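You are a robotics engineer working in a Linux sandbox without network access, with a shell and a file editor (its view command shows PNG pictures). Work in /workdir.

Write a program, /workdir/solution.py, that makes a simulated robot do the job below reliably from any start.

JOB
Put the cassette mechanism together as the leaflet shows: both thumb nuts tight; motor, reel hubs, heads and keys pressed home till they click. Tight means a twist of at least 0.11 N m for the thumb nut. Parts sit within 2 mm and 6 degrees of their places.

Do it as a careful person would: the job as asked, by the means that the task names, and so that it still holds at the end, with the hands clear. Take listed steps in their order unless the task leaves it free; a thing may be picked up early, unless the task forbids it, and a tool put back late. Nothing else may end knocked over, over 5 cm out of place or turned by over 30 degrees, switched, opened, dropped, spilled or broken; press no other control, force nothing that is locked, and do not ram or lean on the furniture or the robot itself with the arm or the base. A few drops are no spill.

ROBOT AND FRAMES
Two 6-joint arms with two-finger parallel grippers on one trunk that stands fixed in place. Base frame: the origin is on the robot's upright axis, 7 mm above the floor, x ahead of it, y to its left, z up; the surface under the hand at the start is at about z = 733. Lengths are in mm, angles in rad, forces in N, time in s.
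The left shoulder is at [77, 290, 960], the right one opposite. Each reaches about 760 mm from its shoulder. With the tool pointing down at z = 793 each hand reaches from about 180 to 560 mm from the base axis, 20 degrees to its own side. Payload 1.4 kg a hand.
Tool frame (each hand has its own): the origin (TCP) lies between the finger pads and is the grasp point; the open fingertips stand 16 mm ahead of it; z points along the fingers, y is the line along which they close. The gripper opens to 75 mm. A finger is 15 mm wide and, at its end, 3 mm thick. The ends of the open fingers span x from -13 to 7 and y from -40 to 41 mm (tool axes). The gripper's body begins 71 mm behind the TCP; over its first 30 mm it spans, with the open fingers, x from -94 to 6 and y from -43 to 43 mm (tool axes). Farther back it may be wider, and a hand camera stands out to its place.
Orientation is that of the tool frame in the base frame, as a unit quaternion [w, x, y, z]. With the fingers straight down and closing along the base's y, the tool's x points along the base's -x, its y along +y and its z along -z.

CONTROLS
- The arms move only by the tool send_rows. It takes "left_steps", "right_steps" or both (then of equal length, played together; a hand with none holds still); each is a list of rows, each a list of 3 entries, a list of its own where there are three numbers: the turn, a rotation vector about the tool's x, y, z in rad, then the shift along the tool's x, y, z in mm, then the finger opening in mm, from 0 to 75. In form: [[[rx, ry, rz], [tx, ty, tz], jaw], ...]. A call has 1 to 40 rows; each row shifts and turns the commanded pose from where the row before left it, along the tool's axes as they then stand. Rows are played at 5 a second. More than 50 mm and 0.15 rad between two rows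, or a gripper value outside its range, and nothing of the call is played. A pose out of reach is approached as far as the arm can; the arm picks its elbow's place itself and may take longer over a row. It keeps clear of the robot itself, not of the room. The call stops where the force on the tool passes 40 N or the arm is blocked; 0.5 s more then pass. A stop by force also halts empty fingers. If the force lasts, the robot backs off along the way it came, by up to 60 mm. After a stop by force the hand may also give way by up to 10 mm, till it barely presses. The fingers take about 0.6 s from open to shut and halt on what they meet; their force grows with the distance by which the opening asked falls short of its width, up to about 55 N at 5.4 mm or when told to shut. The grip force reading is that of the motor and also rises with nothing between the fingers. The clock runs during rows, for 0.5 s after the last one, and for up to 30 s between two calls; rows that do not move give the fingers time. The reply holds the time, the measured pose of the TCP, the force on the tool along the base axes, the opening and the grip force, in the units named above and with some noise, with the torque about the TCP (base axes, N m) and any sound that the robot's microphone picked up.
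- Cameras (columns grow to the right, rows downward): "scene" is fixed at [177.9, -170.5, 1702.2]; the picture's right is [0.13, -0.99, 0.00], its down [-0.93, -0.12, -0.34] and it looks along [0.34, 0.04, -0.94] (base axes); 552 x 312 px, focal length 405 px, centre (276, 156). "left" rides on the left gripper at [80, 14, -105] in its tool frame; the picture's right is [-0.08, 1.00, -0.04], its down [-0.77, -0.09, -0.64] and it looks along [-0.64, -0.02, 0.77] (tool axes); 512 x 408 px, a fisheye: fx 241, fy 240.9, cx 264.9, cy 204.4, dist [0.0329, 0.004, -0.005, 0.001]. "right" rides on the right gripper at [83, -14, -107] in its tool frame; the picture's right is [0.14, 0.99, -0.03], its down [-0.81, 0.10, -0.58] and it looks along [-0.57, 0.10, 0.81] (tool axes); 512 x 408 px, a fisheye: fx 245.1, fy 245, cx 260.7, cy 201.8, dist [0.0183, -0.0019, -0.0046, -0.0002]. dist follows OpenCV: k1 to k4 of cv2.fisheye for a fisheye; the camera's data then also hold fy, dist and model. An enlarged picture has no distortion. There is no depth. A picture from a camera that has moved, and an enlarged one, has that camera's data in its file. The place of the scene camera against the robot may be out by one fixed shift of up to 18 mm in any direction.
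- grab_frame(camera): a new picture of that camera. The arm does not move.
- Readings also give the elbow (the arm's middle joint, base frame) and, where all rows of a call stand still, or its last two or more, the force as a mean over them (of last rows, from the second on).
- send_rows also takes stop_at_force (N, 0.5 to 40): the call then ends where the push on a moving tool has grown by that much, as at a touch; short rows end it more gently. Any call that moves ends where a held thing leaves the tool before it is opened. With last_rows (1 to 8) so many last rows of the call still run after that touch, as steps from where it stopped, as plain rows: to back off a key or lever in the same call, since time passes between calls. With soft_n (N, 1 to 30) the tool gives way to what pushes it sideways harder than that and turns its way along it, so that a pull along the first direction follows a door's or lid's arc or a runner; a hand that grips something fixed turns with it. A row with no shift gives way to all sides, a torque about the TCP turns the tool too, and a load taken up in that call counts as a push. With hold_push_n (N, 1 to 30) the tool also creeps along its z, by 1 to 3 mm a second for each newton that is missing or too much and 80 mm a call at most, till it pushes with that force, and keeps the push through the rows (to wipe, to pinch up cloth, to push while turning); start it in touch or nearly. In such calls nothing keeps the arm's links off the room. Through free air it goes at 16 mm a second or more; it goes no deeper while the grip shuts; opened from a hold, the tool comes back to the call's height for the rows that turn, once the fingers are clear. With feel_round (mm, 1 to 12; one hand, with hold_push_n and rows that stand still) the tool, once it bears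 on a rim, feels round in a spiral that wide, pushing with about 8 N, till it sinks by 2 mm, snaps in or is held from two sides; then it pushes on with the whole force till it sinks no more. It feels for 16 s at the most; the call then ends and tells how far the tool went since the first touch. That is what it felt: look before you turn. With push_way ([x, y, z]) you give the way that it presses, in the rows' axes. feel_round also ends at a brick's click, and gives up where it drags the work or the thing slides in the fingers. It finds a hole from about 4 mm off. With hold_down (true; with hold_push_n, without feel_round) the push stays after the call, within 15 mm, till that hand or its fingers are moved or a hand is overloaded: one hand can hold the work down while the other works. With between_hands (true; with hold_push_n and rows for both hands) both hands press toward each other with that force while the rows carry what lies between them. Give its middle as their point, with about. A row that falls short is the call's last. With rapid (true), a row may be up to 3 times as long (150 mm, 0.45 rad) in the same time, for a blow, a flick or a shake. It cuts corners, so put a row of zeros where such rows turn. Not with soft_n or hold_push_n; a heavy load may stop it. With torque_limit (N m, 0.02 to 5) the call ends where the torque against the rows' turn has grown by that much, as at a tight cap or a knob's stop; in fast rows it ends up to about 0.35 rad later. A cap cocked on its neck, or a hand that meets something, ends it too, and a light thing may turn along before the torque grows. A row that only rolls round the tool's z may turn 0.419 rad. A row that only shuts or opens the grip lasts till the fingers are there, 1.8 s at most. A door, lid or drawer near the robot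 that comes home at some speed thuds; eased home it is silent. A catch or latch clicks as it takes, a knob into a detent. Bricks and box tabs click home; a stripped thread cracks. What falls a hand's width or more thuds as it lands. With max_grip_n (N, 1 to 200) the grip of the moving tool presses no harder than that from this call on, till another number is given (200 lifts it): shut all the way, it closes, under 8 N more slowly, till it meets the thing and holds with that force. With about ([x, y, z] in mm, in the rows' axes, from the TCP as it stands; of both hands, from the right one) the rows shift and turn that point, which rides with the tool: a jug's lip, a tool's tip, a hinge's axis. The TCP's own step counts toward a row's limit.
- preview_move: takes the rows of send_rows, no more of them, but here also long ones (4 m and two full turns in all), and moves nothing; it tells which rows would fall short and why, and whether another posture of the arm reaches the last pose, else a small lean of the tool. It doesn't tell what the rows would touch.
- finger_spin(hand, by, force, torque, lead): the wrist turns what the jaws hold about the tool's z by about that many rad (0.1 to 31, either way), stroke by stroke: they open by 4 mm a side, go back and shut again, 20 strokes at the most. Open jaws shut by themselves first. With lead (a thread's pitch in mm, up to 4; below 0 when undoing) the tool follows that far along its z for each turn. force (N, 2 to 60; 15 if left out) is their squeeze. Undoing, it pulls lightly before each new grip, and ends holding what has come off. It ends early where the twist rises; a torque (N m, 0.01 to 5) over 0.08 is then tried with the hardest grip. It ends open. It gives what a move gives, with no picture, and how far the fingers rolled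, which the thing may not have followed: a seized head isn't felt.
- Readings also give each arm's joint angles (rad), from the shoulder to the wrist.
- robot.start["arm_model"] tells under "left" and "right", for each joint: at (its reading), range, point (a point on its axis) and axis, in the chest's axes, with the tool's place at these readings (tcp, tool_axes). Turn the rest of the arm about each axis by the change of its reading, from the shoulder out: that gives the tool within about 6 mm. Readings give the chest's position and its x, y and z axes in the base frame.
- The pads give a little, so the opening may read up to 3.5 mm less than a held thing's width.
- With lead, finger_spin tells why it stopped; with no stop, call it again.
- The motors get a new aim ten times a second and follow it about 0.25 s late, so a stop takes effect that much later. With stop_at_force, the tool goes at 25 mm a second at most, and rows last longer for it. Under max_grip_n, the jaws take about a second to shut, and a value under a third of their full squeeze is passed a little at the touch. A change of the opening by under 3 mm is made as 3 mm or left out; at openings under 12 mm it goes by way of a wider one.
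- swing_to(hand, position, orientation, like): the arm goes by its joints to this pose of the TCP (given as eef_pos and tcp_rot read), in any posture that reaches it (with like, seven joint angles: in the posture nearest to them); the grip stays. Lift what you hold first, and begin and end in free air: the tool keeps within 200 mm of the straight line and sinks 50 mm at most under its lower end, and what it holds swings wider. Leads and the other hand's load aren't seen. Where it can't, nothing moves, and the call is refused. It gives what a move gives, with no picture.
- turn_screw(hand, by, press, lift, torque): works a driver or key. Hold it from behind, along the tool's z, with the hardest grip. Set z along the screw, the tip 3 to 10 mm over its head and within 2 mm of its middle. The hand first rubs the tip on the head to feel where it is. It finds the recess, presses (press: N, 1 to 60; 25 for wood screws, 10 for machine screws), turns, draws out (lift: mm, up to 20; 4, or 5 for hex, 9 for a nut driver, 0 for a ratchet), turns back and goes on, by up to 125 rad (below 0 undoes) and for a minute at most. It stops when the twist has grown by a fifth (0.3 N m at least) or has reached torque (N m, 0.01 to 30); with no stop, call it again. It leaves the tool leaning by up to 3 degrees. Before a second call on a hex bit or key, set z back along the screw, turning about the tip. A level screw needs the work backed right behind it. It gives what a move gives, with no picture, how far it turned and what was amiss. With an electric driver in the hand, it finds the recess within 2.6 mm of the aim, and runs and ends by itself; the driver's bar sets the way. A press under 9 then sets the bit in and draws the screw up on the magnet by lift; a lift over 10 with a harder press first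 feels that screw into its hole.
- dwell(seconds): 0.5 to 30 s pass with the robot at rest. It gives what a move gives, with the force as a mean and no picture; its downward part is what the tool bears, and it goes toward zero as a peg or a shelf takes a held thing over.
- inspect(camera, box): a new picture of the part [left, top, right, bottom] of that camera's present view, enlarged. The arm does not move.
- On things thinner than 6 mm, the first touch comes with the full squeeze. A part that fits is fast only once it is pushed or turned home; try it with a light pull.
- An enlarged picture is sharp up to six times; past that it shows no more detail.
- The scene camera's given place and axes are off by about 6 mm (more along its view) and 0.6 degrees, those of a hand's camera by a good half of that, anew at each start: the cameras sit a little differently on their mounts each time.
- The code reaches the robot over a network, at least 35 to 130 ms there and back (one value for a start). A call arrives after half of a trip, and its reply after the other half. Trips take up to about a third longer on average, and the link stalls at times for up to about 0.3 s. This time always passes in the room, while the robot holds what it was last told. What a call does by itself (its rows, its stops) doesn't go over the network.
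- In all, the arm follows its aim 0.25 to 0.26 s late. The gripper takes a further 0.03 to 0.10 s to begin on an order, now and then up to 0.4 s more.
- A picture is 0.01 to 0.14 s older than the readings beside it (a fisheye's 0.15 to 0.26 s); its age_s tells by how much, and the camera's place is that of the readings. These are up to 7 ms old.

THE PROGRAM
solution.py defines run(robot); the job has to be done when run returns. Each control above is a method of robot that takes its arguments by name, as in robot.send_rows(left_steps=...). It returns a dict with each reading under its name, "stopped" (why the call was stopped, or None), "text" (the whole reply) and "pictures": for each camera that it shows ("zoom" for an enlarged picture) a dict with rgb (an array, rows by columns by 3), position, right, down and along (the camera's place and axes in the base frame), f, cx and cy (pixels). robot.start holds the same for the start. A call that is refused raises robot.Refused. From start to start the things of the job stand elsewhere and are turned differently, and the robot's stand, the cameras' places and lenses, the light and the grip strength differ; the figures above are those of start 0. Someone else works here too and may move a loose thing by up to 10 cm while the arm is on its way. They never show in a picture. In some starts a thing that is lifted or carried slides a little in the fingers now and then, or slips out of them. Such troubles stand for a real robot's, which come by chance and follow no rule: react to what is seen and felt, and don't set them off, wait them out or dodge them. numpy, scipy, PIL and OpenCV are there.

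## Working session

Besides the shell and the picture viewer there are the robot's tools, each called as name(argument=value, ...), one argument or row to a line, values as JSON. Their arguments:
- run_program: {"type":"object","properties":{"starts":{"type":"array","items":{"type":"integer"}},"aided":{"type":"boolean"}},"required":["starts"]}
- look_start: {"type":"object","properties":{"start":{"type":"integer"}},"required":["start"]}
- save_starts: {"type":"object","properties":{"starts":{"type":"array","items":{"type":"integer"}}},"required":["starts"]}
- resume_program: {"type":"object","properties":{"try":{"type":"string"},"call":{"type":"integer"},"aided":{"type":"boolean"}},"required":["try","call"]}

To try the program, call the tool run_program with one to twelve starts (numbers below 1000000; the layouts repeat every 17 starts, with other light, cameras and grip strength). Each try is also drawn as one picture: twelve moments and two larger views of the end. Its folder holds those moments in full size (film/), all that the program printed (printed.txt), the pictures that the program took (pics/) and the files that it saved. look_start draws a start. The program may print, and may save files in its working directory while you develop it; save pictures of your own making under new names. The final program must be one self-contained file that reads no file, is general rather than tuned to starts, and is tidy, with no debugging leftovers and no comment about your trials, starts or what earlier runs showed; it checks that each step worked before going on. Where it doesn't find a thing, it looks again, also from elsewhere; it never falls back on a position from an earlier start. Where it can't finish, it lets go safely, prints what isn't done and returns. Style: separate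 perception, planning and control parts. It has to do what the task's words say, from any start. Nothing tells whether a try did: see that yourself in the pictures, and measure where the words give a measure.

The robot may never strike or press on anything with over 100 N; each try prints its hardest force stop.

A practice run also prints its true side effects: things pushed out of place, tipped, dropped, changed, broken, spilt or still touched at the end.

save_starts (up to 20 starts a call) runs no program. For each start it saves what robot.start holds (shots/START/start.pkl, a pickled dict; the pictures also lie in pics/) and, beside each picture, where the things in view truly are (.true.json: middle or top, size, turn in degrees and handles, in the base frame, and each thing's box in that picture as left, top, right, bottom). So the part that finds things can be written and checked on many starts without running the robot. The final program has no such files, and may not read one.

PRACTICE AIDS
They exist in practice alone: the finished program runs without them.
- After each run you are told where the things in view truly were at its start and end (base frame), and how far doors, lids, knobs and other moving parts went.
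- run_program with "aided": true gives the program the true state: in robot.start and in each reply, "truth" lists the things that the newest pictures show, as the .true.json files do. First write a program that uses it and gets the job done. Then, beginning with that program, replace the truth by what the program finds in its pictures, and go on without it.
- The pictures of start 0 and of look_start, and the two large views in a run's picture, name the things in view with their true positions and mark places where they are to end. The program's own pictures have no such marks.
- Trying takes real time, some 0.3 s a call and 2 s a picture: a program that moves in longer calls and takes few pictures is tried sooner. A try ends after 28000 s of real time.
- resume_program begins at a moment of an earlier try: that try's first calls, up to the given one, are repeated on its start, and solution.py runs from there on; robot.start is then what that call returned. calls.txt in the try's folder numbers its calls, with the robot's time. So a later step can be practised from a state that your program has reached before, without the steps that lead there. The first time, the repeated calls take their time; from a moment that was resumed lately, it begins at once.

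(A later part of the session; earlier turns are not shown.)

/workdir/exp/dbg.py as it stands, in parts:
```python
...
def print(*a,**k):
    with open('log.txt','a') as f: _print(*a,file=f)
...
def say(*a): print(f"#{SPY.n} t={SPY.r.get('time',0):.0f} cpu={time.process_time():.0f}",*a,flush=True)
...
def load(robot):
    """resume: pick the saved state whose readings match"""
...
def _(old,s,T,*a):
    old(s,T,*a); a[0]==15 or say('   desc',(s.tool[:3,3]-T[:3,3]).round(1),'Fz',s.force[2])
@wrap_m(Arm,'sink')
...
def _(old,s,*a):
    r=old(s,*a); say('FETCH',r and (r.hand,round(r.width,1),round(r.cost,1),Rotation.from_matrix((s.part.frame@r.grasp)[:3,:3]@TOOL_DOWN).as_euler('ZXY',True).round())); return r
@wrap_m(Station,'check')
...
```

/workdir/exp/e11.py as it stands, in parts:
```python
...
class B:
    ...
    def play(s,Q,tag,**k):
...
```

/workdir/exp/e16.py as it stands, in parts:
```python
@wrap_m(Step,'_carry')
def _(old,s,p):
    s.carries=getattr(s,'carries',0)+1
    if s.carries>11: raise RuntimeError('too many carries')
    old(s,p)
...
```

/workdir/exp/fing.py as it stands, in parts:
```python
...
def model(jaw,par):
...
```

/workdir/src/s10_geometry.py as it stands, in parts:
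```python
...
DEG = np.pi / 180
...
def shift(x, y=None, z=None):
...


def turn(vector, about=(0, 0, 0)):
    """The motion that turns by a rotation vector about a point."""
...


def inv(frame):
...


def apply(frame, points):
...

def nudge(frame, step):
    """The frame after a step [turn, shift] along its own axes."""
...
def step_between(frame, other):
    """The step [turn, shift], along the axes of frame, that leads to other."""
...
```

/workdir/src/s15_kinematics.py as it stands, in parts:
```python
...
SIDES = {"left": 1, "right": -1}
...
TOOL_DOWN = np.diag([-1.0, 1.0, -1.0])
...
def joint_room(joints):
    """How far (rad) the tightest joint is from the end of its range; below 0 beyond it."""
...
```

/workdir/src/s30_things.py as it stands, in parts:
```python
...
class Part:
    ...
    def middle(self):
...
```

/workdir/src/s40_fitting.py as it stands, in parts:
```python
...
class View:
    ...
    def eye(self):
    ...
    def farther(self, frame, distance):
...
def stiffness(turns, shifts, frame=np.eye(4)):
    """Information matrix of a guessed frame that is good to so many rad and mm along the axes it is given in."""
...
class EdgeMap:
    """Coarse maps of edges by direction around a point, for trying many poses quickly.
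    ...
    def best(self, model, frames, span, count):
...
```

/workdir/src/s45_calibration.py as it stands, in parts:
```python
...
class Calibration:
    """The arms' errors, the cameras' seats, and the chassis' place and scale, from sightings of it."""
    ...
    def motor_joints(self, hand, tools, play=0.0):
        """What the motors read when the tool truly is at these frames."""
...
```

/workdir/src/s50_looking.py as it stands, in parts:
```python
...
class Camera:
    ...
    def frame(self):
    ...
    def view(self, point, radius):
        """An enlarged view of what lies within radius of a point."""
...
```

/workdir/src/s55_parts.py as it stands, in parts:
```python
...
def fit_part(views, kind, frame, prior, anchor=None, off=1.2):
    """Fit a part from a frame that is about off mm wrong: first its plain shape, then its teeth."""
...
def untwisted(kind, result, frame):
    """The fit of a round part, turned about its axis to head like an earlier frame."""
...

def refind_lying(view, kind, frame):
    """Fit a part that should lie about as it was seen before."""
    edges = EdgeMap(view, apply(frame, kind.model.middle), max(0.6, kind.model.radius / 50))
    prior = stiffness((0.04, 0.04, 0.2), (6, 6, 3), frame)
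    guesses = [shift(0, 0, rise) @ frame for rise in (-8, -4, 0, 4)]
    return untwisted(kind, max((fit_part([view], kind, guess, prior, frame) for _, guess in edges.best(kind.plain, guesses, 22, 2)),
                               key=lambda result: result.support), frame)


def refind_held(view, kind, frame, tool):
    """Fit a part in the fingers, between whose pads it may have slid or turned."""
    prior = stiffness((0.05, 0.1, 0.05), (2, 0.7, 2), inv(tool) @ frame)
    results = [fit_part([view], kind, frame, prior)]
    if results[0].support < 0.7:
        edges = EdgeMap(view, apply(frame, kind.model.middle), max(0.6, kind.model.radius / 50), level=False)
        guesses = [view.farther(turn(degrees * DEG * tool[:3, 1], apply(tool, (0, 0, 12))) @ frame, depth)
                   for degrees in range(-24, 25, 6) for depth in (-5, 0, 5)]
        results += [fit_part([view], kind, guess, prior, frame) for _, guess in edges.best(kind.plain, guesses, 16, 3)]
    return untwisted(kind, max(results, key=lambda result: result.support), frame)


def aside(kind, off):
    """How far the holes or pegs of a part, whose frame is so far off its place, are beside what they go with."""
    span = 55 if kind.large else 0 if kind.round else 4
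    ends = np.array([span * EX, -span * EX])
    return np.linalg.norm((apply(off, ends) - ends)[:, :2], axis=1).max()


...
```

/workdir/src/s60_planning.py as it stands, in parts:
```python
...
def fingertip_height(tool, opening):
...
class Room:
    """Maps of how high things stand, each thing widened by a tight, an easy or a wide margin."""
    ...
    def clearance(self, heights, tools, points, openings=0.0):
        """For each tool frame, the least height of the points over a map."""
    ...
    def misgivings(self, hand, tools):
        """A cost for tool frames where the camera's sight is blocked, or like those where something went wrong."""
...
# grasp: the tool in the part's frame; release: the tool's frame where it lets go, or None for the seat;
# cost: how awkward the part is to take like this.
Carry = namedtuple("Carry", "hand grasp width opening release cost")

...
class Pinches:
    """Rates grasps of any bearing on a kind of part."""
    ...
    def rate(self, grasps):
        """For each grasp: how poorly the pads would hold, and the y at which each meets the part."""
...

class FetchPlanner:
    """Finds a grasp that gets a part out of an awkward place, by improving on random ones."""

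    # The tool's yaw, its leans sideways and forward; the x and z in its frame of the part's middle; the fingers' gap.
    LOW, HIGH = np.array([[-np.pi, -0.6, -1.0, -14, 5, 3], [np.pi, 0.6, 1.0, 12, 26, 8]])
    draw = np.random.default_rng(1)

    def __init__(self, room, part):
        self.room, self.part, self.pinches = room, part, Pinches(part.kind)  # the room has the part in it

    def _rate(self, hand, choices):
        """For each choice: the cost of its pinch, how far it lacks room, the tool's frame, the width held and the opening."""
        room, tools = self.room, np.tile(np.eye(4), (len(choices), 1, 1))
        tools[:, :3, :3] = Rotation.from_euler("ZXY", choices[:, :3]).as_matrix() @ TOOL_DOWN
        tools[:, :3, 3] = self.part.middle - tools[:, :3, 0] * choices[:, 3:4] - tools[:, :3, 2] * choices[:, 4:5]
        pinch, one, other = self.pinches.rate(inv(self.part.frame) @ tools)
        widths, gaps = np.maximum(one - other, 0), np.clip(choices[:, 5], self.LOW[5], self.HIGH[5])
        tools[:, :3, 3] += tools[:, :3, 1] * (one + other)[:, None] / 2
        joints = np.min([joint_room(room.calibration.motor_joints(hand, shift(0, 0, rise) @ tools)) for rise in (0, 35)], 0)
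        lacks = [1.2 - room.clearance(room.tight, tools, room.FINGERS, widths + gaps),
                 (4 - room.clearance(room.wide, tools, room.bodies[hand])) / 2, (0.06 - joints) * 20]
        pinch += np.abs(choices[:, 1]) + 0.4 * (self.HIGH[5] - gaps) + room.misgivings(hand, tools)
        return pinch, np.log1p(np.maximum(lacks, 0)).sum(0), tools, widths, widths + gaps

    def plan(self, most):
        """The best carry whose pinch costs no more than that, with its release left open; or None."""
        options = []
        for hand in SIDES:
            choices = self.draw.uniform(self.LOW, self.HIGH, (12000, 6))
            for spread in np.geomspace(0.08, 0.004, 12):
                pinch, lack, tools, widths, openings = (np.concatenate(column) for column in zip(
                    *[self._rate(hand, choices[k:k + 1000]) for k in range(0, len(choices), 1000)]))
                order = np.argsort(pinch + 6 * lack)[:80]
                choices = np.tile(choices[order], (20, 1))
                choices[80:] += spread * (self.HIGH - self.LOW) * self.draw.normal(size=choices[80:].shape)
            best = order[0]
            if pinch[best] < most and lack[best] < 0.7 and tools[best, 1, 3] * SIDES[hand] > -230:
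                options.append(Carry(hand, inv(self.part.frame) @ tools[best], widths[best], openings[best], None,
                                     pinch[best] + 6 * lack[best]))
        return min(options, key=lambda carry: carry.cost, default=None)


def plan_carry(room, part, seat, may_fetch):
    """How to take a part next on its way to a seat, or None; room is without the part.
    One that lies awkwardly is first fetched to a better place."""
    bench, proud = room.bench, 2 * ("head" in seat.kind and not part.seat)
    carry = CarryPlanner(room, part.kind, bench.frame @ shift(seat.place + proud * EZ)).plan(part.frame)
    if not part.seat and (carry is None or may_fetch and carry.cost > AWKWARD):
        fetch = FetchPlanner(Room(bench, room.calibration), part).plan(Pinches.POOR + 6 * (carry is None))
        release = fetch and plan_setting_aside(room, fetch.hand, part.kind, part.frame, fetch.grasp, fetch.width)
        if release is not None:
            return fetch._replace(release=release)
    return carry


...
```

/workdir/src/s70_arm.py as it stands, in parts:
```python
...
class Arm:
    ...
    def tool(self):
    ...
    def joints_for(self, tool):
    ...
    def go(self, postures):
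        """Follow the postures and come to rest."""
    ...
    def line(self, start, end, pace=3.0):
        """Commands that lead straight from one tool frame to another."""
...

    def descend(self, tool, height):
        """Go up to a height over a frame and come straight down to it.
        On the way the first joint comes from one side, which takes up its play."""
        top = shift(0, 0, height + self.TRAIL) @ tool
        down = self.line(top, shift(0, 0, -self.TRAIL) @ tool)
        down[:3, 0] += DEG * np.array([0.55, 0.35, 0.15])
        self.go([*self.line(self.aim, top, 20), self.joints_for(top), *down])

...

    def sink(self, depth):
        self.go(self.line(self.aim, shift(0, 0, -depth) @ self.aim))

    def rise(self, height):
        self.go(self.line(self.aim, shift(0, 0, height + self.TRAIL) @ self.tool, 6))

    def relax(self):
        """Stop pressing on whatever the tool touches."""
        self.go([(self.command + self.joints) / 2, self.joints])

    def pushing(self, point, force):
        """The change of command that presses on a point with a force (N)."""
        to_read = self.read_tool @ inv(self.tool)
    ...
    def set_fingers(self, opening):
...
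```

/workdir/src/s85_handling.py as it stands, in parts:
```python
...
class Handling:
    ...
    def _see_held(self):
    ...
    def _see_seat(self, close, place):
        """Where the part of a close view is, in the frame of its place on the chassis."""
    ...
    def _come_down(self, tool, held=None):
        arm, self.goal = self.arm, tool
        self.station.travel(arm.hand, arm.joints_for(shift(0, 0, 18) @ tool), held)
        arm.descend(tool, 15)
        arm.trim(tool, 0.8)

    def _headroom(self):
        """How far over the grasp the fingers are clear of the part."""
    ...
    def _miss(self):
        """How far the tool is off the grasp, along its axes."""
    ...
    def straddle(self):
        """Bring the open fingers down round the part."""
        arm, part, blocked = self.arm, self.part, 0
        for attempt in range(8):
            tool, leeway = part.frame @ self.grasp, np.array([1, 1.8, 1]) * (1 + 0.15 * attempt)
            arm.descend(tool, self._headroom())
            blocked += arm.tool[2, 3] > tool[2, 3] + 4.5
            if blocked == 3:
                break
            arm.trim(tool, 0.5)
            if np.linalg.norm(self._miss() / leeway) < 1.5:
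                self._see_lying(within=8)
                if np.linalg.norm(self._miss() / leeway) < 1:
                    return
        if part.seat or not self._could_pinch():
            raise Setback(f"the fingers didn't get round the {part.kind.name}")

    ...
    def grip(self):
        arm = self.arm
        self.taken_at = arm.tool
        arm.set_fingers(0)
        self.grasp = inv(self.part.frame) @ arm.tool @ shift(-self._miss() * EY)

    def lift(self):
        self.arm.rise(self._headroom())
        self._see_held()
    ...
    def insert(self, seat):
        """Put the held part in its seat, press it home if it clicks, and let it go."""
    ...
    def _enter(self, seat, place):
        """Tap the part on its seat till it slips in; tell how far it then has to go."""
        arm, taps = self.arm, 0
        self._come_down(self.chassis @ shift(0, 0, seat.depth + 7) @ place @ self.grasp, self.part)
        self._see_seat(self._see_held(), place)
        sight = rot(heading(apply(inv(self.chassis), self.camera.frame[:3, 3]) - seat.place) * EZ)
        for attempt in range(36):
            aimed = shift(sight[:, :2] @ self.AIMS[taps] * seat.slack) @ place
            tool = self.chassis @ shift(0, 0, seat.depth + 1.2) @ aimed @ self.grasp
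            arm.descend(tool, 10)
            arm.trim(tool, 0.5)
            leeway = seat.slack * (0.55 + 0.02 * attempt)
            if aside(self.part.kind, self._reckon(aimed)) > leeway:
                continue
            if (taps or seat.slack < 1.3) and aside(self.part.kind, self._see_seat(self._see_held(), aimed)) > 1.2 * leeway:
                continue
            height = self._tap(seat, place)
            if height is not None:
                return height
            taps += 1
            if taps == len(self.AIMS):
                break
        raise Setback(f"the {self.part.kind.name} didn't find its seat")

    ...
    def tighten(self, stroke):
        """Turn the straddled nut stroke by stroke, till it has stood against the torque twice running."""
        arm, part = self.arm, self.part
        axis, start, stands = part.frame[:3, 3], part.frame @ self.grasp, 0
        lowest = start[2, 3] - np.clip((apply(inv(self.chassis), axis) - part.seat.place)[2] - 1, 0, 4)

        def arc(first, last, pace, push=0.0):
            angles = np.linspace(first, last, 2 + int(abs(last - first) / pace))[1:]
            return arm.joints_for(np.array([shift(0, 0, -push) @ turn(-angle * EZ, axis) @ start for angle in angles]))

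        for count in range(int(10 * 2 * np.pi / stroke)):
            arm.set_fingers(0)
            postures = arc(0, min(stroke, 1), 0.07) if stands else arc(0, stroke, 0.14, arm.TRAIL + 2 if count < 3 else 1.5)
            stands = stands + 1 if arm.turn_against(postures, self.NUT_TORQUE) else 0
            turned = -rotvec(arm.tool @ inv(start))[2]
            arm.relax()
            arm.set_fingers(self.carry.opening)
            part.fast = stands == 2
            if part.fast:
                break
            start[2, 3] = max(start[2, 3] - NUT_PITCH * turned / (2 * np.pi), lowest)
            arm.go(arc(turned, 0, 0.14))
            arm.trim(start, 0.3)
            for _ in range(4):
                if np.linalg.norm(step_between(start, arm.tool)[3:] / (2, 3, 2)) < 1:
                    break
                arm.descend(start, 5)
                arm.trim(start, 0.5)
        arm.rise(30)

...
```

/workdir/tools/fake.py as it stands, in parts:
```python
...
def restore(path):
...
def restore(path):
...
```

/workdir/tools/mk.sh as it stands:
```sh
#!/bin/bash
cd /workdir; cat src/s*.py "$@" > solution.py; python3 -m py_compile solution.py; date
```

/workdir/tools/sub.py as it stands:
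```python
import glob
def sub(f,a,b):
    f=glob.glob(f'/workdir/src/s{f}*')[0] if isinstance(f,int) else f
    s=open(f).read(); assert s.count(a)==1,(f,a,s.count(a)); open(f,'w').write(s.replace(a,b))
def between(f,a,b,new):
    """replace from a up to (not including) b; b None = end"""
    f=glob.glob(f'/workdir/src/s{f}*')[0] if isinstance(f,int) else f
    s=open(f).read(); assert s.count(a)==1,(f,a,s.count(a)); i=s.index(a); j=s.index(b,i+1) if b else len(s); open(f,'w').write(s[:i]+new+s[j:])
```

View /tmp/m.png

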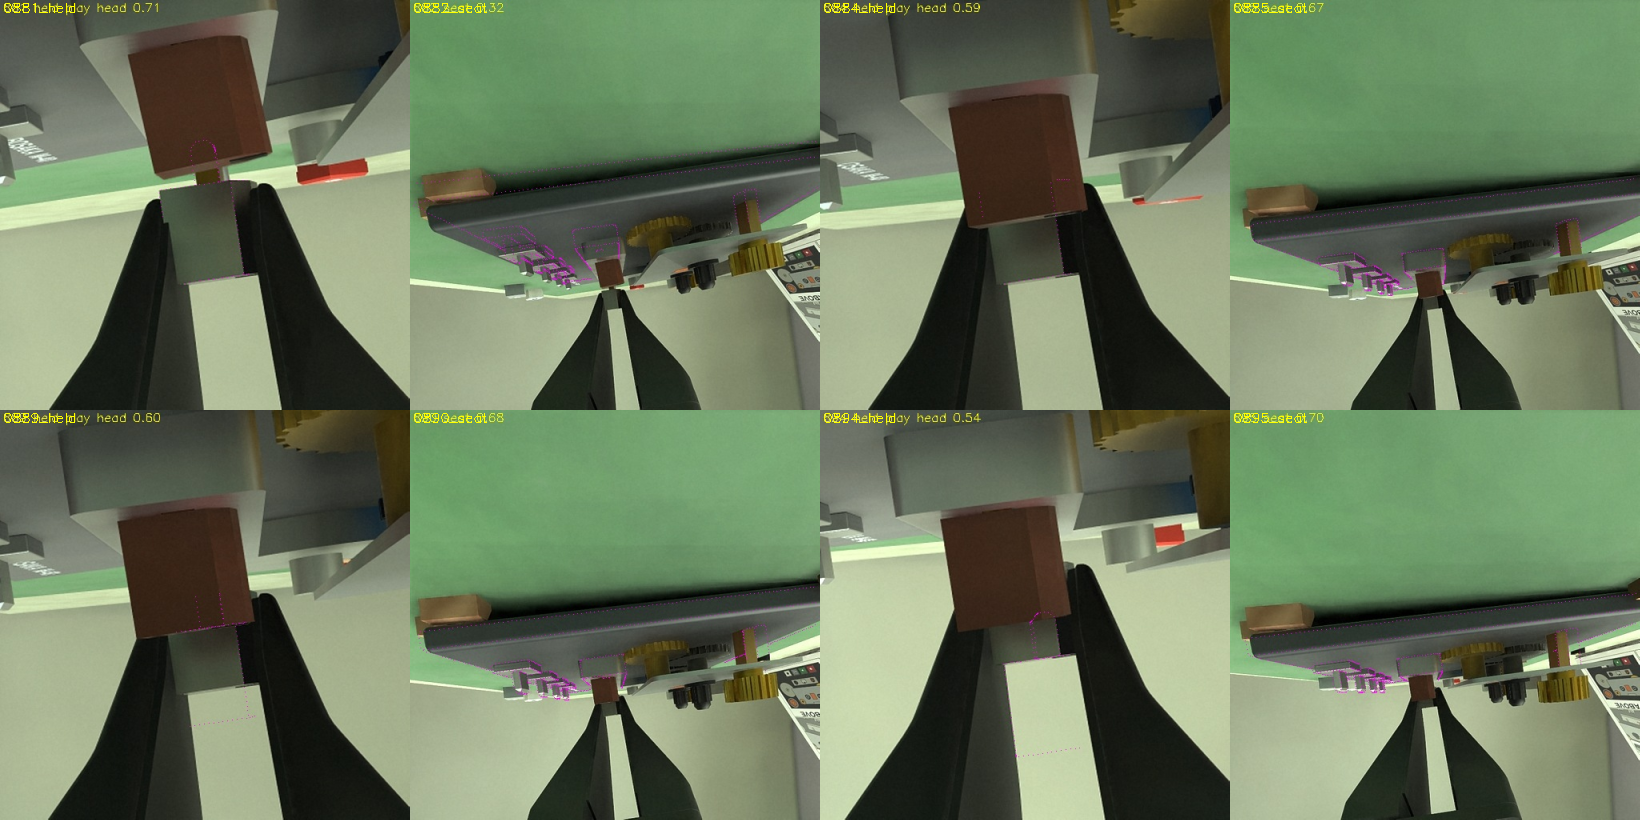

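```bash
cd /workdir && python3 - <<'E'
import sys; sys.path.insert(0,'tools')
from sub import *
between(70,'    def descend(self, tool, height):','    def sink(self','''    def descend(self, tool, height, share=0.5, most=2.5):
        """Go up to a height over a frame, come straight down to it and trim; tell whether the tool got down.
        On the way the first joint comes from one side, which takes up its play."""
        top = shift(0, 0, height + self.TRAIL) @ tool
        down = self.line(top, shift(0, 0, -self.TRAIL) @ tool)
        down[:3, 0] += DEG * np.array([0.55, 0.35, 0.15])
        self.go([*self.line(self.aim, top, 20), self.joints_for(top), *down])
        self.trim(tool, share, most)
        return self.tool[2, 3] < tool[2, 3] + 4

    def trim(self, tool, share, most=2.5):
        """Take a share of how far the tool is off a frame to be an error of all commands.
        What goes beyond the most (mm) is put down to a touch."""
        limit = most * np.repeat((0.005, 1), 3)
        reached = nudge(tool, np.clip(step_between(tool, self.tool), -limit, limit))
        self.command = self.command + share * (self.joints_for(reached) - self.joints_for(tool))

''')
between(70,'    def rise(self, height):','    def relax(self','''    def rise(self, height):
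        top = shift(0, 0, height) @ self.tool
        for _ in range(4):
            self.go(self.line(self.aim, shift(0, 0, self.TRAIL) @ top, 6))
            if self.tool[2, 3] > top[2, 3] - 8:
                break
            self.trim(top, 0.8, 20)

''')
sub(85,'''        arm.descend(tool, 15)
        arm.trim(tool, 0.8)
''','''        arm.descend(tool, 15, 0.8, 10)
''')
sub(85,'''            arm.descend(tool, self._headroom())
            blocked += arm.tool[2, 3] > tool[2, 3] + 4.5
            if blocked == 3:
                break
            arm.trim(tool, 0.5)
''','''            blocked += not arm.descend(tool, self._headroom())
            if blocked == 3:
                break
''')
sub(85,'''        arm, taps = self.arm, 0
''','''        arm, taps, blocked = self.arm, 0, 0
''')
sub(85,'''            arm.descend(tool, 10)
            arm.trim(tool, 0.5)
''','''            if not arm.descend(tool, 10):
                blocked += 1
                if blocked == 4:
                    break
                arm.rise(12)
                self._see_seat(self._see_held(), place)
                continue
''')
sub(85,'''                arm.descend(start, 5)
                arm.trim(start, 0.5)
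''','''                arm.descend(start, 5)
''')
between(55,'def refind_held','def aside','''def refind_held(view, kind, frame, tool):
    """Fit a part in the fingers. It is taken to have slid or turned far between the pads only if that fits much better."""
    prior = stiffness((0.05, 0.1, 0.05), (2, 0.7, 2), inv(tool) @ frame)
    result = fit_part([view], kind, frame, prior)
    if result.support < 0.7:
        edges = EdgeMap(view, apply(frame, kind.model.middle), max(0.6, kind.model.radius / 50), level=False)
        guesses = [view.farther(turn(degrees * DEG * tool[:3, 1], apply(tool, (0, 0, 12))) @ frame, depth)
                   for degrees in range(-24, 25, 6) for depth in (-5, 0, 5)]
        others = [fit_part([view], kind, guess, prior, frame) for _, guess in edges.best(kind.plain, guesses, 16, 3)]
        result = max([result] + others, key=lambda each: each.support + 0.12 * (each is result))
    return untwisted(kind, result, frame)


''')
sub('exp/dbg.py','''    old(s,T,*a); a[0]==15 or say('   desc',(s.tool[:3,3]-T[:3,3]).round(1),'Fz',s.force[2])''','''    r=old(s,T,*a); (a[0]==15 and np.abs(s.tool-T).max()<4) or say('   desc'+'FREE'*(a[0]==15),(s.tool[:3,3]-T[:3,3]).round(1),'Fz',s.force[2]); return r''')
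E
grep -n "trim\|descend" src/*.py
cd runs/039_start118/ov && python3 /workdir/tools/mont.py /tmp/m.png 4 0.8 0933* 0938* 0942* 0945* 0950* 0956* 0958* 0971*; grep -A3 "PLAN reel hub\|PLAN thumb\|PLAN erase" ../log.txt | cut -c1-170
```

```text
src/s70_arm.py:24:    """Drives an arm by its joints. They stick, slip and give, so moves are trimmed by how the last ones
src/s70_arm.py:102:    def descend(self, tool, height, share=0.5, most=2.5):
src/s70_arm.py:103:        """Go up to a height over a frame, come straight down to it and trim; tell whether the tool got down.
src/s70_arm.py:109:        self.trim(tool, share, most)
src/s70_arm.py:112:    def trim(self, tool, share, most=2.5):
src/s70_arm.py:128:            self.trim(top, 0.8, 20)
src/s85_handling.py:78:        arm.descend(tool, 15, 0.8, 10)
src/s85_handling.py:101:            blocked += not arm.descend(tool, self._headroom())
src/s85_handling.py:221:            if not arm.descend(tool, 10):
src/s85_handling.py:298:            arm.trim(start, 0.3)
src/s85_handling.py:302:                arm.descend(start, 5)
#332 t=578 cpu=114 PLAN thumb nut [ 649.73 -301.7   740.54] ('right', np.float64(19.0), np.float64(29.0), 'cost', np.float64(2.3), 'tilt', 42, None)
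#336 t=591 cpu=114    lying 0.76 [-1.2 -1.1  2.1] [ 1.  5. -1.]
#337 t=595 cpu=114    desc [-1.1  0.3  0.1] Fz 1.6
#338 t=595 cpu=114    lying 0.7 [ 0.   0.  -0.7] [-0. -0.  0.]
--
#480 t=946 cpu=120 PLAN thumb nut [ 644.27 -370.65  731.3 ] ('right', np.float64(19.0), np.float64(29.0), 'cost', np.float64(2.1), 'tilt', 38, None)
#484 t=958 cpu=121    lying 0.78 [-1.3  0.9  2.1] [ 0.  0. -0.]
#485 t=962 cpu=121    desc [ 2.2 -2.7  1.4] Fz -0.2
#486 t=965 cpu=121    desc [ 0.5 -2.5  0.6] Fz 1.3
--
#492 t=976 cpu=122 PLAN thumb nut [ 645.26 -372.02  731.36] ('right', np.float64(19.0), np.float64(29.0), 'cost', np.float64(2.6), 'tilt', 37, None)
#495 t=983 cpu=123    lying 0.76 [-1.2 -0.2  0.7] [-0. -0.  0.]
#496 t=986 cpu=123    desc [ 1.6  0.8 -0.5] Fz 1.2
#497 t=986 cpu=123    lying 0.43 [-6.   0.2  8.1] [ 0. -3. -0.]
--
#500 t=992 cpu=124 PLAN thumb nut [ 644.64 -371.47  731.3 ] ('right', np.float64(19.0), np.float64(23.5), 'cost', np.float64(3.6), 'tilt', 37, None)
#503 t=998 cpu=125    lying 0.77 [-1.4 -0.4  1.8] [-0. -0.  0.]
#504 t=1001 cpu=125    desc [-1.3  0.4  0.2] Fz 3.0
#505 t=1001 cpu=125    lying 0.73 [-0.8  0.4  0. ] [-0. -0.  0.]
--
#673 t=1359 cpu=133 PLAN reel hub [ 558.58 -260.98  740.3 ] ('right', np.float64(10.1), np.float64(20.1), 'cost', np.float64(3.4), 'tilt', 30, None)
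#676 t=1366 cpu=133    lying 0.77 [-0.1  0.7  0.1] [ 0. -0. -0.]
#677 t=1370 cpu=133    desc [ 2.7 -0.5  0.9] Fz 0.8
#678 t=1373 cpu=133    desc [1.8 0.1 0.3] Fz 1.4
--
#704 t=1408 cpu=139 PLAN reel hub [678.23  -5.83 740.23] ('left', np.float64(10.1), np.float64(20.1), 'cost', np.float64(6.3), 'tilt', 52, None)
#708 t=1424 cpu=140    lying 0.75 [-6.1  5.5  1. ] [-0. -0.  0.]
#710 t=1427 cpu=140   spot [685.  -6. 752.] reel hub 0.87 up [0.   0.01 1.  ] (array([2.45, 0.31, 0.67]), 0)
#710 t=1427 cpu=141 PLAN reel hub [680.46  -4.65 740.3 ] ('left', np.float64(10.1), np.float64(20.1), 'cost', np.float64(6.2), 'tilt', 52, None)
#713 t=1433 cpu=141    lying 0.82 [-5.5  2.9  0.9] [-0. -0.  0.]
#714 t=1437 cpu=141    desc [ 1.  -0.1 -1.5] Fz 2.1
#715 t=1440 cpu=141    desc [1.1 0.2 0.8] Fz 2.0
--
#725 t=1460 cpu=143 PLAN reel hub [679.05  -4.8  740.29] ('right', np.float64(10.1), np.float64(20.1), 'cost', np.float64(8.2), 'tilt', 53, None)
#725 t=1460 cpu=146 FETCH ('right', np.float32(10.0), np.float64(0.6), array([ 24.,   0., -49.]))
#729 t=1478 cpu=147    lying 0.85 [ 0.2 -0.3 -0.5] [ 0.  1. -0.]
#730 t=1481 cpu=147    desc [ 1.2 -0.4  0. ] Fz -2.8
--
#734 t=1487 cpu=150 PLAN reel hub [676.98  -5.55 740.25] ('right', np.float64(10.1), np.float64(18.1), 'cost', np.float64(8.5), 'tilt', 53, None)
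#734 t=1487 cpu=154 FETCH ('right', np.float32(10.0), np.float64(0.7), array([ 53.,   0., -53.]))
#737 t=1499 cpu=154    lying 0.81 [-1.1 -0.5  1.6] [-0.  0.  0.]
#738 t=1502 cpu=154    desc [ 2.1 -0.4  1.3] Fz 2.2
--
#753 t=1527 cpu=156 PLAN reel hub [429.9  -40.68 740.28] ('left', np.float64(10.1), np.float64(20.1), 'cost', np.float64(2.3), 'tilt', 22, None)
#757 t=1540 cpu=156    lying 0.75 [ 0.7 -1.1 -0.5] [ 0.  0. -0.]
#758 t=1543 cpu=156    desc [0.2 0.1 0.7] Fz 1.8
#759 t=1543 cpu=157    lying 0.74 [-0.6  0.6  0.4] [ 0. -0. -0.]
--
#780 t=1570 cpu=186 PLAN erase head [ 636.78 -141.42  745.39] ('right', np.float64(17.7), np.float64(27.7), 'cost', np.float64(5.6), 'tilt', 45, (array([428., -33., 759.]
#784 t=1608 cpu=186    lying 0.91 [-1.3 -1.3  1.7] [ 0.  0. -0.]
#785 t=1611 cpu=186    desc [-0.4 -1.4  0.5] Fz 1.7
#786 t=1611 cpu=186    lying 0.82 [-0.1 -0.6  0.5] [-0.  0. -0.]
--
#803 t=1641 cpu=216 PLAN erase head [429.62 -36.94 746.09] ('right', np.float64(17.7), np.float64(27.7), 'cost', np.float64(4.8), 'tilt', -15, (array([358.,  50., 757.]),
#806 t=1678 cpu=216    lying 0.92 [-0.6  0.5 -0.8] [ 1. -0.  0.]
#807 t=1681 cpu=216    desc [-0.2 -0.2  1.3] Fz 0.8
#808 t=1681 cpu=217    lying 0.92 [ 0.7 -0.4  0.4] [-0. -0. -0.]
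--
#821 t=1704 cpu=218 PLAN erase head [364.33  44.17 745.24] ('left', np.float64(11.8), np.float64(21.8), 'cost', np.float64(5.2), 'tilt', -37, None)
#825 t=1716 cpu=218    lying 0.93 [-0.1 -1.2 -1.3] [1. 1. 1.]
#826 t=1719 cpu=218    desc [-2.3  0.1 -1.6] Fz 0.3
#827 t=1723 cpu=218    desc [ 0.3 -1.   0.9] Fz 0.8
--
#856 t=1762 cpu=222 PLAN erase head [494.77  43.84 757.64] ('left', np.float64(10.0), np.float64(20.0), 'cost', np.float64(1.6), 'tilt', 8, None)
#859 t=1770 cpu=222    lying 0.77 [-0.6 -0.9 -1.2] [-2. -6. -0.]
#860 t=1774 cpu=222    desc [-2.3  0.  -5.1] Fz 1.9
#861 t=1777 cpu=222    desc [-1.1  1.3 -2.9] Fz 0.8
```

View /tmp/m.png

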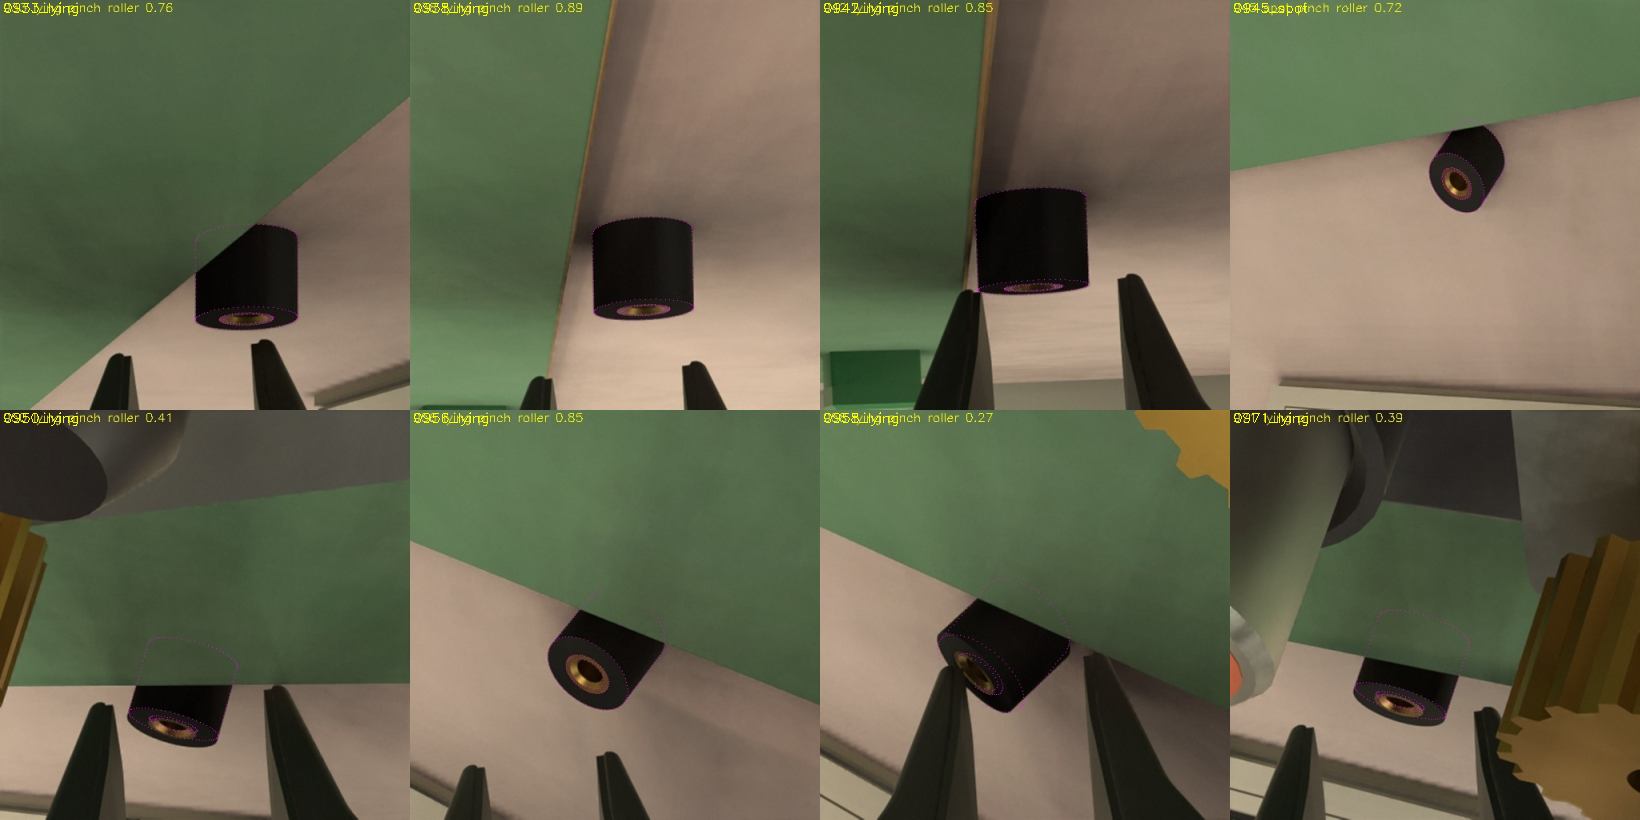

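```bash
cd /workdir && python3 - <<'E'
import sys; sys.path.insert(0,'tools')
from sub import *
between(60,'class FetchPlanner:','def plan_carry','''class FetchPlanner:
    """Finds a grasp that gets a part out of an awkward place, by improving on random ones."""

    # The tool's yaw, its leans sideways and forward; and the x and z in its frame of the part's middle.
    LOW, HIGH = np.array([[-np.pi, -0.6, -1.0, -14, 5], [np.pi, 0.6, 1.0, 12, 26]])
    GAP = 8.5
    draw = np.random.default_rng(1)

    def __init__(self, room, part):
        self.room, self.part, self.pinches = room, part, Pinches(part.kind)  # the room has the part in it

    def _rate(self, hand, choices, clearance):
        """For each choice: the cost of its pinch, how far it lacks room, the tool's frame and the width held."""
        room, tools = self.room, np.tile(np.eye(4), (len(choices), 1, 1))
        tools[:, :3, :3] = Rotation.from_euler("ZXY", choices[:, :3]).as_matrix() @ TOOL_DOWN
        tools[:, :3, 3] = self.part.middle - tools[:, :3, 0] * choices[:, 3:4] - tools[:, :3, 2] * choices[:, 4:]
        pinch, one, other = self.pinches.rate(inv(self.part.frame) @ tools)
        widths = np.maximum(one - other, 0)
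        tools[:, :3, 3] += tools[:, :3, 1] * (one + other)[:, None] / 2
        joints = np.min([joint_room(room.calibration.motor_joints(hand, shift(0, 0, rise) @ tools)) for rise in (0, 35)], 0)
        lacks = [clearance - room.clearance(room.tight, tools, room.FINGERS, widths + self.GAP),
                 (4 - room.clearance(room.wide, tools, room.bodies[hand])) / 2, (0.06 - joints) * 20]
        pinch += 3 * np.abs(choices[:, 1]) + room.misgivings(hand, tools)
        return pinch, np.log1p(np.maximum(lacks, 0)).sum(0), tools, widths

    def _search(self, hand, grounded, most):
        choices = self.draw.uniform(self.LOW, self.HIGH, (12000, 5))
        choices[::2, 1] = 0
        for spread in np.geomspace(0.08, 0.004, 12):
            pinch, lack, tools, widths = (np.concatenate(column) for column in zip(
                *[self._rate(hand, choices[k:k + 1000], -1 if grounded else 1.2) for k in range(0, len(choices), 1000)]))
            order = np.argsort(pinch + 6 * lack)[:80]
            choices = np.tile(choices[order], (20, 1))
            choices[80:] += spread * (self.HIGH - self.LOW) * self.draw.normal(size=choices[80:].shape)
        best = order[0]
        if pinch[best] > most or lack[best] > 0.7 or tools[best, 1, 3] * SIDES[hand] < -230:
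            return None
        return Carry(hand, inv(self.part.frame) @ shift(0, 0, grounded) @ tools[best], widths[best], widths[best] + self.GAP,
                     None, pinch[best] + 6 * lack[best] + 1.5 * grounded, grounded)

    def plan(self, most):
        """The best carry whose pinch costs no more than that, with its release left open; or None."""
        options = [self._search(hand, grounded, most) for hand in SIDES for grounded in (False, True)]
        return min(filter(None, options), key=lambda carry: carry.cost, default=None)


''')
sub(60,'''# cost: how awkward the part is to take like this.
Carry = namedtuple("Carry", "hand grasp width opening release cost")''','''# cost: how awkward the part is to take like this; grounded: whether the fingers have to rest on what lies beside it.
Carry = namedtuple("Carry", "hand grasp width opening release cost grounded", defaults=[False])''')
E
cat > /tmp/a.py <<'E'
exec(open('/workdir/tools/fake.py').read())
np.set_printoptions(precision=2,suppress=True,linewidth=170)
c,b,d=restore('runs/037_start84/st/0867_plan.pkl')
p=[p for p in b.parts if p.kind.name=='pinch roller'][0]
f0=p.frame
for dx in (-8,-4,-2,0,2):
    p.frame=shift(dx,0,0)@f0
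    for seed in (0,1):
        r=FetchPlanner(Room(b,c),p).plan(15)
        print(dx,seed,r and (r.hand,r.grounded,np.array([r.width,r.cost]),Rotation.from_matrix((p.frame@r.grasp)[:3,:3]@TOOL_DOWN).as_euler('ZXY',True).round(),apply(inv(r.grasp),p.kind.model.middle),round(fingertip_height(p.frame@r.grasp,r.opening)-b.table_top,1)))
for r in ('037_start84','039_start101','039_start118','036_start67'):
    d=pickle.load(open(sorted(glob.glob(f'runs/{r}/st/*'))[0],'rb'))
    for h in SIDES: print(r,h,(d['errors'][h]/Calibration.UNITS)[[0,1,4]].ravel())
E
python3 /tmp/a.py; grep -h "FETCH" runs/03[0-7]*/log.txt | cut -c1-130 | head -40
```

```text
-8 0 ('left', True, array([14.05,  3.69]), array([-47.,  -6., -50.]), array([ 8.71,  0.5 , 17.31]), np.float64(6.0))
-8 1 ('left', True, array([14.04,  3.71]), array([-46.,  -6., -49.]), array([ 8.69,  0.49, 17.5 ]), np.float64(6.2))
-4 0 ('left', True, array([14.09,  3.99]), array([-29.,  -8., -46.]), array([ 9.02,  0.6 , 16.03]), np.float64(5.0))
-4 1 ('left', True, array([14.03,  3.68]), array([-47.,  -6., -50.]), array([ 8.7 ,  0.47, 17.38]), np.float64(6.2))
-2 0 ('left', True, array([13.82,  3.86]), array([-47.,  -5., -50.]), array([ 8.69,  0.5 , 17.36]), np.float64(6.4))
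-2 1 ('left', True, array([14.07,  3.92]), array([-34.,  -8., -47.]), array([ 8.45,  0.52, 16.55]), np.float64(5.0))
0 0 ('left', False, array([13.85,  2.41]), array([-28.,  -4., -47.]), array([ 9.07,  0.29, 15.5 ]), np.float64(5.6))
0 1 ('left', False, array([13.84,  2.43]), array([-28.,  -4., -46.]), array([ 9.07,  0.27, 15.66]), np.float64(5.8))
2 0 ('left', False, array([13.82,  1.37]), array([-32.,  -1., -47.]), array([ 7.18,  0.06, 15.19]), np.float64(4.7))
2 1 ('left', False, array([13.84,  1.34]), array([-29.,  -2., -47.]), array([ 7.59,  0.09, 14.64]), np.float64(4.5))
037_start84 left [-0.    0.72  0.26  2.31  1.72  1.79 -0.    0.07  0.    0.38  0.98 -0.    0.03  0.04 -0.11 -0.37  0.15  0.11]
037_start84 right [ 0.    0.19  0.49 -0.54 -0.82 -1.01  0.    0.04  0.04  0.29  1.02 -0.   -0.08  0.05  0.01  0.37 -0.15 -0.11]
039_start101 left [-0.    0.27  0.12  2.8   1.68  1.79  0.    0.06  0.01  0.25  1.04 -0.    0.08 -0.26 -0.19 -0.32  0.49 -0.62]
039_start101 right [ 0.01  0.07  0.33 -0.5  -0.94 -0.61 -0.    0.05  0.03  0.51  1.34  0.   -0.3  -0.19  0.1   0.32 -0.49  0.62]
039_start118 left [-0.    0.49  0.34  2.34  1.65  1.78 -0.    0.05  0.05  0.39  1.38 -0.    0.09 -0.42 -0.29 -0.38  1.    0.31]
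039_start118 right [-0.    0.34  0.36  0.04 -0.98 -0.54 -0.    0.06 -0.01  0.39  1.21 -0.    0.04 -0.36  0.18  0.38 -1.   -0.31]
036_start67 left [ 0.    0.37  0.12  2.56  1.59  1.81 -0.    0.06  0.02  0.54  1.64 -0.    0.04 -0.27 -0.14 -0.3  -0.13 -0.67]
036_start67 right [ 0.01  0.28  0.41 -0.43 -1.   -0.97 -0.    0.07  0.04  0.41  1.32 -0.   -0.14 -0.03  0.06  0.3   0.13  0.67]
#582 t=1152 cpu=77 FETCH ('right', np.float32(17.4), np.float64(0.7), array([ 23.,  -3., -33.]))
#601 t=1192 cpu=86 FETCH ('right', np.float32(17.6), np.float64(0.4), array([48.,  0.,  9.]))
#617 t=1230 cpu=94 FETCH ('left', np.float32(17.6), np.float64(0.4), array([-56.,  -0., -25.]))
#636 t=1277 cpu=102 FETCH ('left', np.float32(17.5), np.float64(0.4), array([38., -0., 20.]))
#650 t=1326 cpu=110 FETCH ('left', np.float32(17.6), np.float64(0.4), array([-75.,  -1.,  -3.]))
#666 t=1362 cpu=117 FETCH ('left', np.float32(15.9), np.float64(0.4), array([-73.,   0.,   1.]))
#682 t=1399 cpu=125 FETCH ('left', np.float32(15.9), np.float64(0.4), array([-139.,   -0.,   32.]))
#699 t=1456 cpu=134 FETCH ('left', np.float32(15.9), np.float64(0.4), array([-138.,   -0.,   36.]))
#719 t=1516 cpu=143 FETCH ('left', np.float32(15.9), np.float64(0.4), array([42., -0., 31.]))
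#735 t=1569 cpu=152 FETCH ('left', np.float32(17.5), np.float64(0.4), array([-85.,  -0.,  22.]))
#743 t=1594 cpu=161 FETCH ('left', np.float32(17.6), np.float64(0.4), array([-42.,   0.,   5.]))
#760 t=1634 cpu=168 FETCH ('left', np.float32(17.6), np.float64(0.4), array([-132.,   -1.,   -5.]))
#776 t=1672 cpu=175 FETCH ('left', np.float32(15.8), np.float64(0.4), array([25.,  1., 18.]))
#798 t=1730 cpu=183 FETCH ('right', np.float32(15.8), np.float64(0.4), array([ 68.,  -0., -26.]))
#816 t=1775 cpu=191 FETCH ('right', np.float32(15.8), np.float64(0.4), array([-21.,  -1.,   0.]))
#832 t=1810 cpu=198 FETCH ('right', np.float32(15.9), np.float64(0.4), array([84.,  0., 16.]))
#853 t=1861 cpu=207 FETCH ('right', np.float32(17.5), np.float64(0.4), array([-26.,  -0.,  -2.]))
#871 t=1900 cpu=216 FETCH ('right', np.float32(15.8), np.float64(0.4), array([88., -0.,  5.]))
#889 t=1942 cpu=226 FETCH ('right', np.float32(15.9), np.float64(0.4), array([144.,  -0.,  36.]))
#259 t=470 cpu=75 FETCH ('right', np.float32(50.9), np.float64(0.4), array([ 4., -1., -4.]))
#665 t=1322 cpu=174 FETCH ('right', np.float32(9.5), np.float64(0.4), array([-77.,  -0.,  37.]))
#679 t=1350 cpu=182 FETCH ('right', np.float32(9.5), np.float64(0.4), array([-76.,  -0.,  36.]))
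#687 t=1369 cpu=187 FETCH ('right', np.float32(9.5), np.float64(0.4), array([-76.,  -0.,  33.]))
#691 t=1363 cpu=93 FETCH ('right', np.float32(20.7), np.float64(0.6), array([ 16.,   1., -16.]))
#336 t=543 cpu=98 FETCH ('right', np.float32(53.5), np.float64(0.5), array([ 30.,  -0., -33.]))
#150 t=267 cpu=60 FETCH ('left', np.float32(10.3), np.float64(0.7), array([59.,  0., 39.]))
#154 t=277 cpu=64 FETCH ('left', np.float32(10.3), np.float64(0.6), array([104.,  -0.,  39.]))
#158 t=287 cpu=67 FETCH ('left', np.float32(10.3), np.float64(0.6), array([14.,  0., 31.]))
#578 t=1182 cpu=101 FETCH ('right', np.float32(17.5), np.float64(0.6), array([ 23.,  -2., -37.]))
#938 t=1910 cpu=307 FETCH ('right', np.float32(29.7), np.float64(0.4), array([ 32.,  -1., -34.]))
#211 t=422 cpu=126 FETCH ('right', np.float32(17.7), np.float64(0.5), array([-17.,  -1.,   1.]))
#227 t=461 cpu=135 FETCH ('right', np.float32(17.6), np.float64(0.4), array([-71.,   0.,  -1.]))
#243 t=496 cpu=147 FETCH ('right', np.float32(17.7), np.float64(0.4), array([-66.,   0.,   1.]))
#259 t=535 cpu=158 FETCH ('right', np.float32(17.7), np.float64(0.4), array([-66.,   0.,   1.]))
#275 t=571 cpu=170 FETCH ('right', np.float32(17.6), np.float64(0.4), array([-65.,   0.,   0.]))
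#293 t=612 cpu=184 FETCH ('right', np.float32(17.7), np.float64(0.4), array([-69.,   0.,  -0.]))
#309 t=652 cpu=196 FETCH ('right', np.float32(17.7), np.float64(0.4), array([-59.,  -0.,   1.]))
#327 t=694 cpu=207 FETCH ('right', np.float32(17.7), np.float64(0.4), array([-74.,   0.,  -0.]))
#343 t=730 cpu=218 FETCH ('right', np.float32(17.6), np.float64(0.4), array([-78.,  -0.,   2.]))
#359 t=766 cpu=227 FETCH ('right', np.float32(17.7), np.float64(0.4), array([-79.,   0.,  40.]))
```

```bash
cd /workdir && python3 - <<'E'
import sys; sys.path.insert(0,'tools')
from sub import *
sub(60,'''        self.room, self.part, self.pinches = room, part, Pinches(part.kind)  # the room has the part in it
''','''        self.room, self.part, self.pinches = room, part, Pinches(part.kind)
        self.heights = np.maximum(room.easy, Room(room.bench, room.calibration).tight)  # with the part itself
''')
sub(60,"room.clearance(room.tight, tools, room.FINGERS, widths + self.GAP)","room.clearance(self.heights, tools, room.FINGERS, widths + self.GAP)")
sub(60,"FetchPlanner(Room(bench, room.calibration), part).plan","FetchPlanner(room, part).plan")
sub(85,'''        self.taken_at = arm.tool
        arm.set_fingers(0)
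''','''        self.taken_at = arm.tool
        if self.carry.grounded:
            arm.sink(3)
            arm.set_fingers(self.carry.width + 1.5)  # a finger that slides off an edge gets deeper
        arm.set_fingers(0)
''')
sub(85,'''            if np.linalg.norm(self._miss() / leeway) < 1.5:
''','''            if attempt % 2 or np.linalg.norm(self._miss() / leeway) < 1.5:
''')
between(55,'def refind_lying','def refind_held','''def refind_lying(view, kind, frame):
    """Fit a part that should lie about as it was seen before."""
    edges = EdgeMap(view, apply(frame, kind.model.middle), max(0.6, kind.model.radius / 50))
    prior = stiffness((0.04, 0.04, 0.2), (6, 6, 3), frame)
    guesses = [shift(0, 0, rise) @ frame for rise in (-8, -4, 0, 4)]
    result = max((fit_part([view], kind, guess, prior, frame) for _, guess in edges.best(kind.plain, guesses, 22, 2)),
                 key=lambda each: each.support)
    if 0.3 < result.support < 0.55:  # if it is the arm that errs, what hides the part is out by as much
        view, error = copy.copy(view), shift((result.frame - frame)[:3, 3])
        view.screens = view.screens[:2] + [(model, error @ place, margin) for model, place, margin in view.screens[2:]]
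        result = max(result, fit_part([view], kind, error @ frame, prior, frame), key=lambda each: each.support + 0.1 * (each is result))
    return untwisted(kind, result, frame)


''')
sub('exp/dbg.py',"round(r.cost,1),Rotation","round(r.cost,1),r.grounded,Rotation")
E
cat > /tmp/a.py <<'E'
exec(open('/workdir/tools/fake.py').read())
np.set_printoptions(precision=2,suppress=True,linewidth=170)
c,b,d=restore('runs/037_start84/st/0867_plan.pkl')
p=[p for p in b.parts if p.kind.name=='pinch roller'][0]
f0=p.frame
for dx in (-4,0,2,5):
    p.frame=shift(dx,0,0)@f0
    for seed in (0,1):
        t=time.time(); r=FetchPlanner(Room(b,c,p),p).plan(15)
        print(dx,seed,r and (r.hand,r.grounded,np.array([r.width,r.cost]),Rotation.from_matrix((p.frame@r.grasp)[:3,:3]@TOOL_DOWN).as_euler('ZXY',True).round(),apply(inv(r.grasp),p.kind.model.middle),round(fingertip_height(p.frame@r.grasp,r.opening)-b.table_top,1)),round(time.time()-t))
E
python3 /tmp/a.py; cat tools/plan_all.py
```

```text
-4 0 ('left', True, array([13.97,  4.24]), array([-47.,  -8., -50.]), array([ 7.51,  0.68, 18.19]), np.float64(5.3)) 7
-4 1 ('left', True, array([14.2 ,  3.93]), array([-33., -10., -48.]), array([ 8.68,  0.69, 16.2 ]), np.float64(4.4)) 7
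0 0 ('left', True, array([14.09,  3.9 ]), array([-31.,  -8., -47.]), array([ 8.75,  0.55, 16.23]), np.float64(5.0)) 7
0 1 ('left', True, array([14.12,  3.88]), array([-32.,  -8., -47.]), array([ 8.8 ,  0.6 , 15.87]), np.float64(4.6)) 6
2 0 ('left', False, array([13.94,  2.8 ]), array([-27.,  -9., -47.]), array([ 8.74,  0.61, 14.06]), np.float64(3.4)) 5
2 1 ('left', False, array([13.57,  2.65]), array([-27.,  -1., -47.]), array([10.31,  0.16, 12.04]), np.float64(4.9)) 5
5 0 ('left', False, array([13.73,  1.39]), array([-28.,   0., -46.]), array([ 6.73,  0.02, 15.95]), np.float64(5.2)) 6
5 1 ('left', False, array([13.8,  1.4]), array([-28.,  -1., -47.]), array([ 7.54,  0.07, 14.76]), np.float64(4.7)) 6
exec(open('/workdir/tools/fake.py').read())
import re, multiprocessing as mp
def job(f):
    c,b,d=restore(f); b.parts=[p for p in b.parts if p.likeness>.43]; out=[]; t00=time.time()
    for s in seats(d['order'],b.scale):
        ps=sorted([p for p in b.parts if p.kind.name==s.kind and not p.seat],key=lambda p:-p.likeness); txt=s.kind.split()[0][:5]+s.kind.split()[-1][0]+':'
        if not ps: ps=[Part(b.kinds[s.kind],None,1)]; b.parts+=ps; txt+='?'
        else:
            p=ps[0]; t0=time.time()
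            for n in range(5):
                R=Room(b,c,p); r=plan_carry(R,p,s,n==0)
                if r is None: txt+='NONE'+str(p.middle.round()); break
                T=p.frame@r.grasp; txt+=f"{r.hand[0]}{r.cost:.0f}@{np.arccos(-T[2,2])/DEG*(1 if T[2,0]<0 else -1):.0f}{'F'*bool(abs(r.opening-r.width-8)<1e-3 and r.release is not None)} "
                if r.release is None:
                    txt+=f"s{min(R.pose_costs(r.hand,shift(0,0,h)@b.frame@shift(s.place)@p.kind.twins@r.grasp,r.width).min() for h in (0,2)):.0f}"; break
                goal=r.release@inv(r.grasp)
                if p.kind.round: goal=goal@turn(heading(-goal[2,:2])*EZ)
                down=max(p.kind.rests,key=lambda dn:-goal[2,:3]@dn); p.frame=goal
                g=turn(swing(p.frame[:3,:3]@down,-EZ),p.middle)@p.frame; p.frame=shift(0,0,b.board_top-p.kind.foot(g))@g
            if time.time()-t0>12: txt+=f'({time.time()-t0:.0f}s)'
            if n==0 and r and r.cost<4.5 and 'head' not in s.kind: txt=''
        ps[0].frame=b.frame@shift(s.place); ps[0].seat=s; out.append(txt)
    return ' | '.join(filter(None,out))+f' [{time.time()-t00:.0f}s]'
F={}
for f in sorted(glob.glob('runs/0*/state.pkl')):
    if int(f[5:8])>=15: F[int(re.search(r'start(\d+)',f).group(1))%17]=f
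K=[int(a) for a in sys.argv[1:]] or sorted(F)
with mp.Pool(2) as p:
    for k,r in zip(K,p.imap(job,[F[k] for k in K])): print(k,F[k][5:16],r,flush=True)
```

```bash
cd /workdir && tools/mk.sh exp/dbg.py exp/e16.py
```

```text
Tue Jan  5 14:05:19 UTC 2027
```

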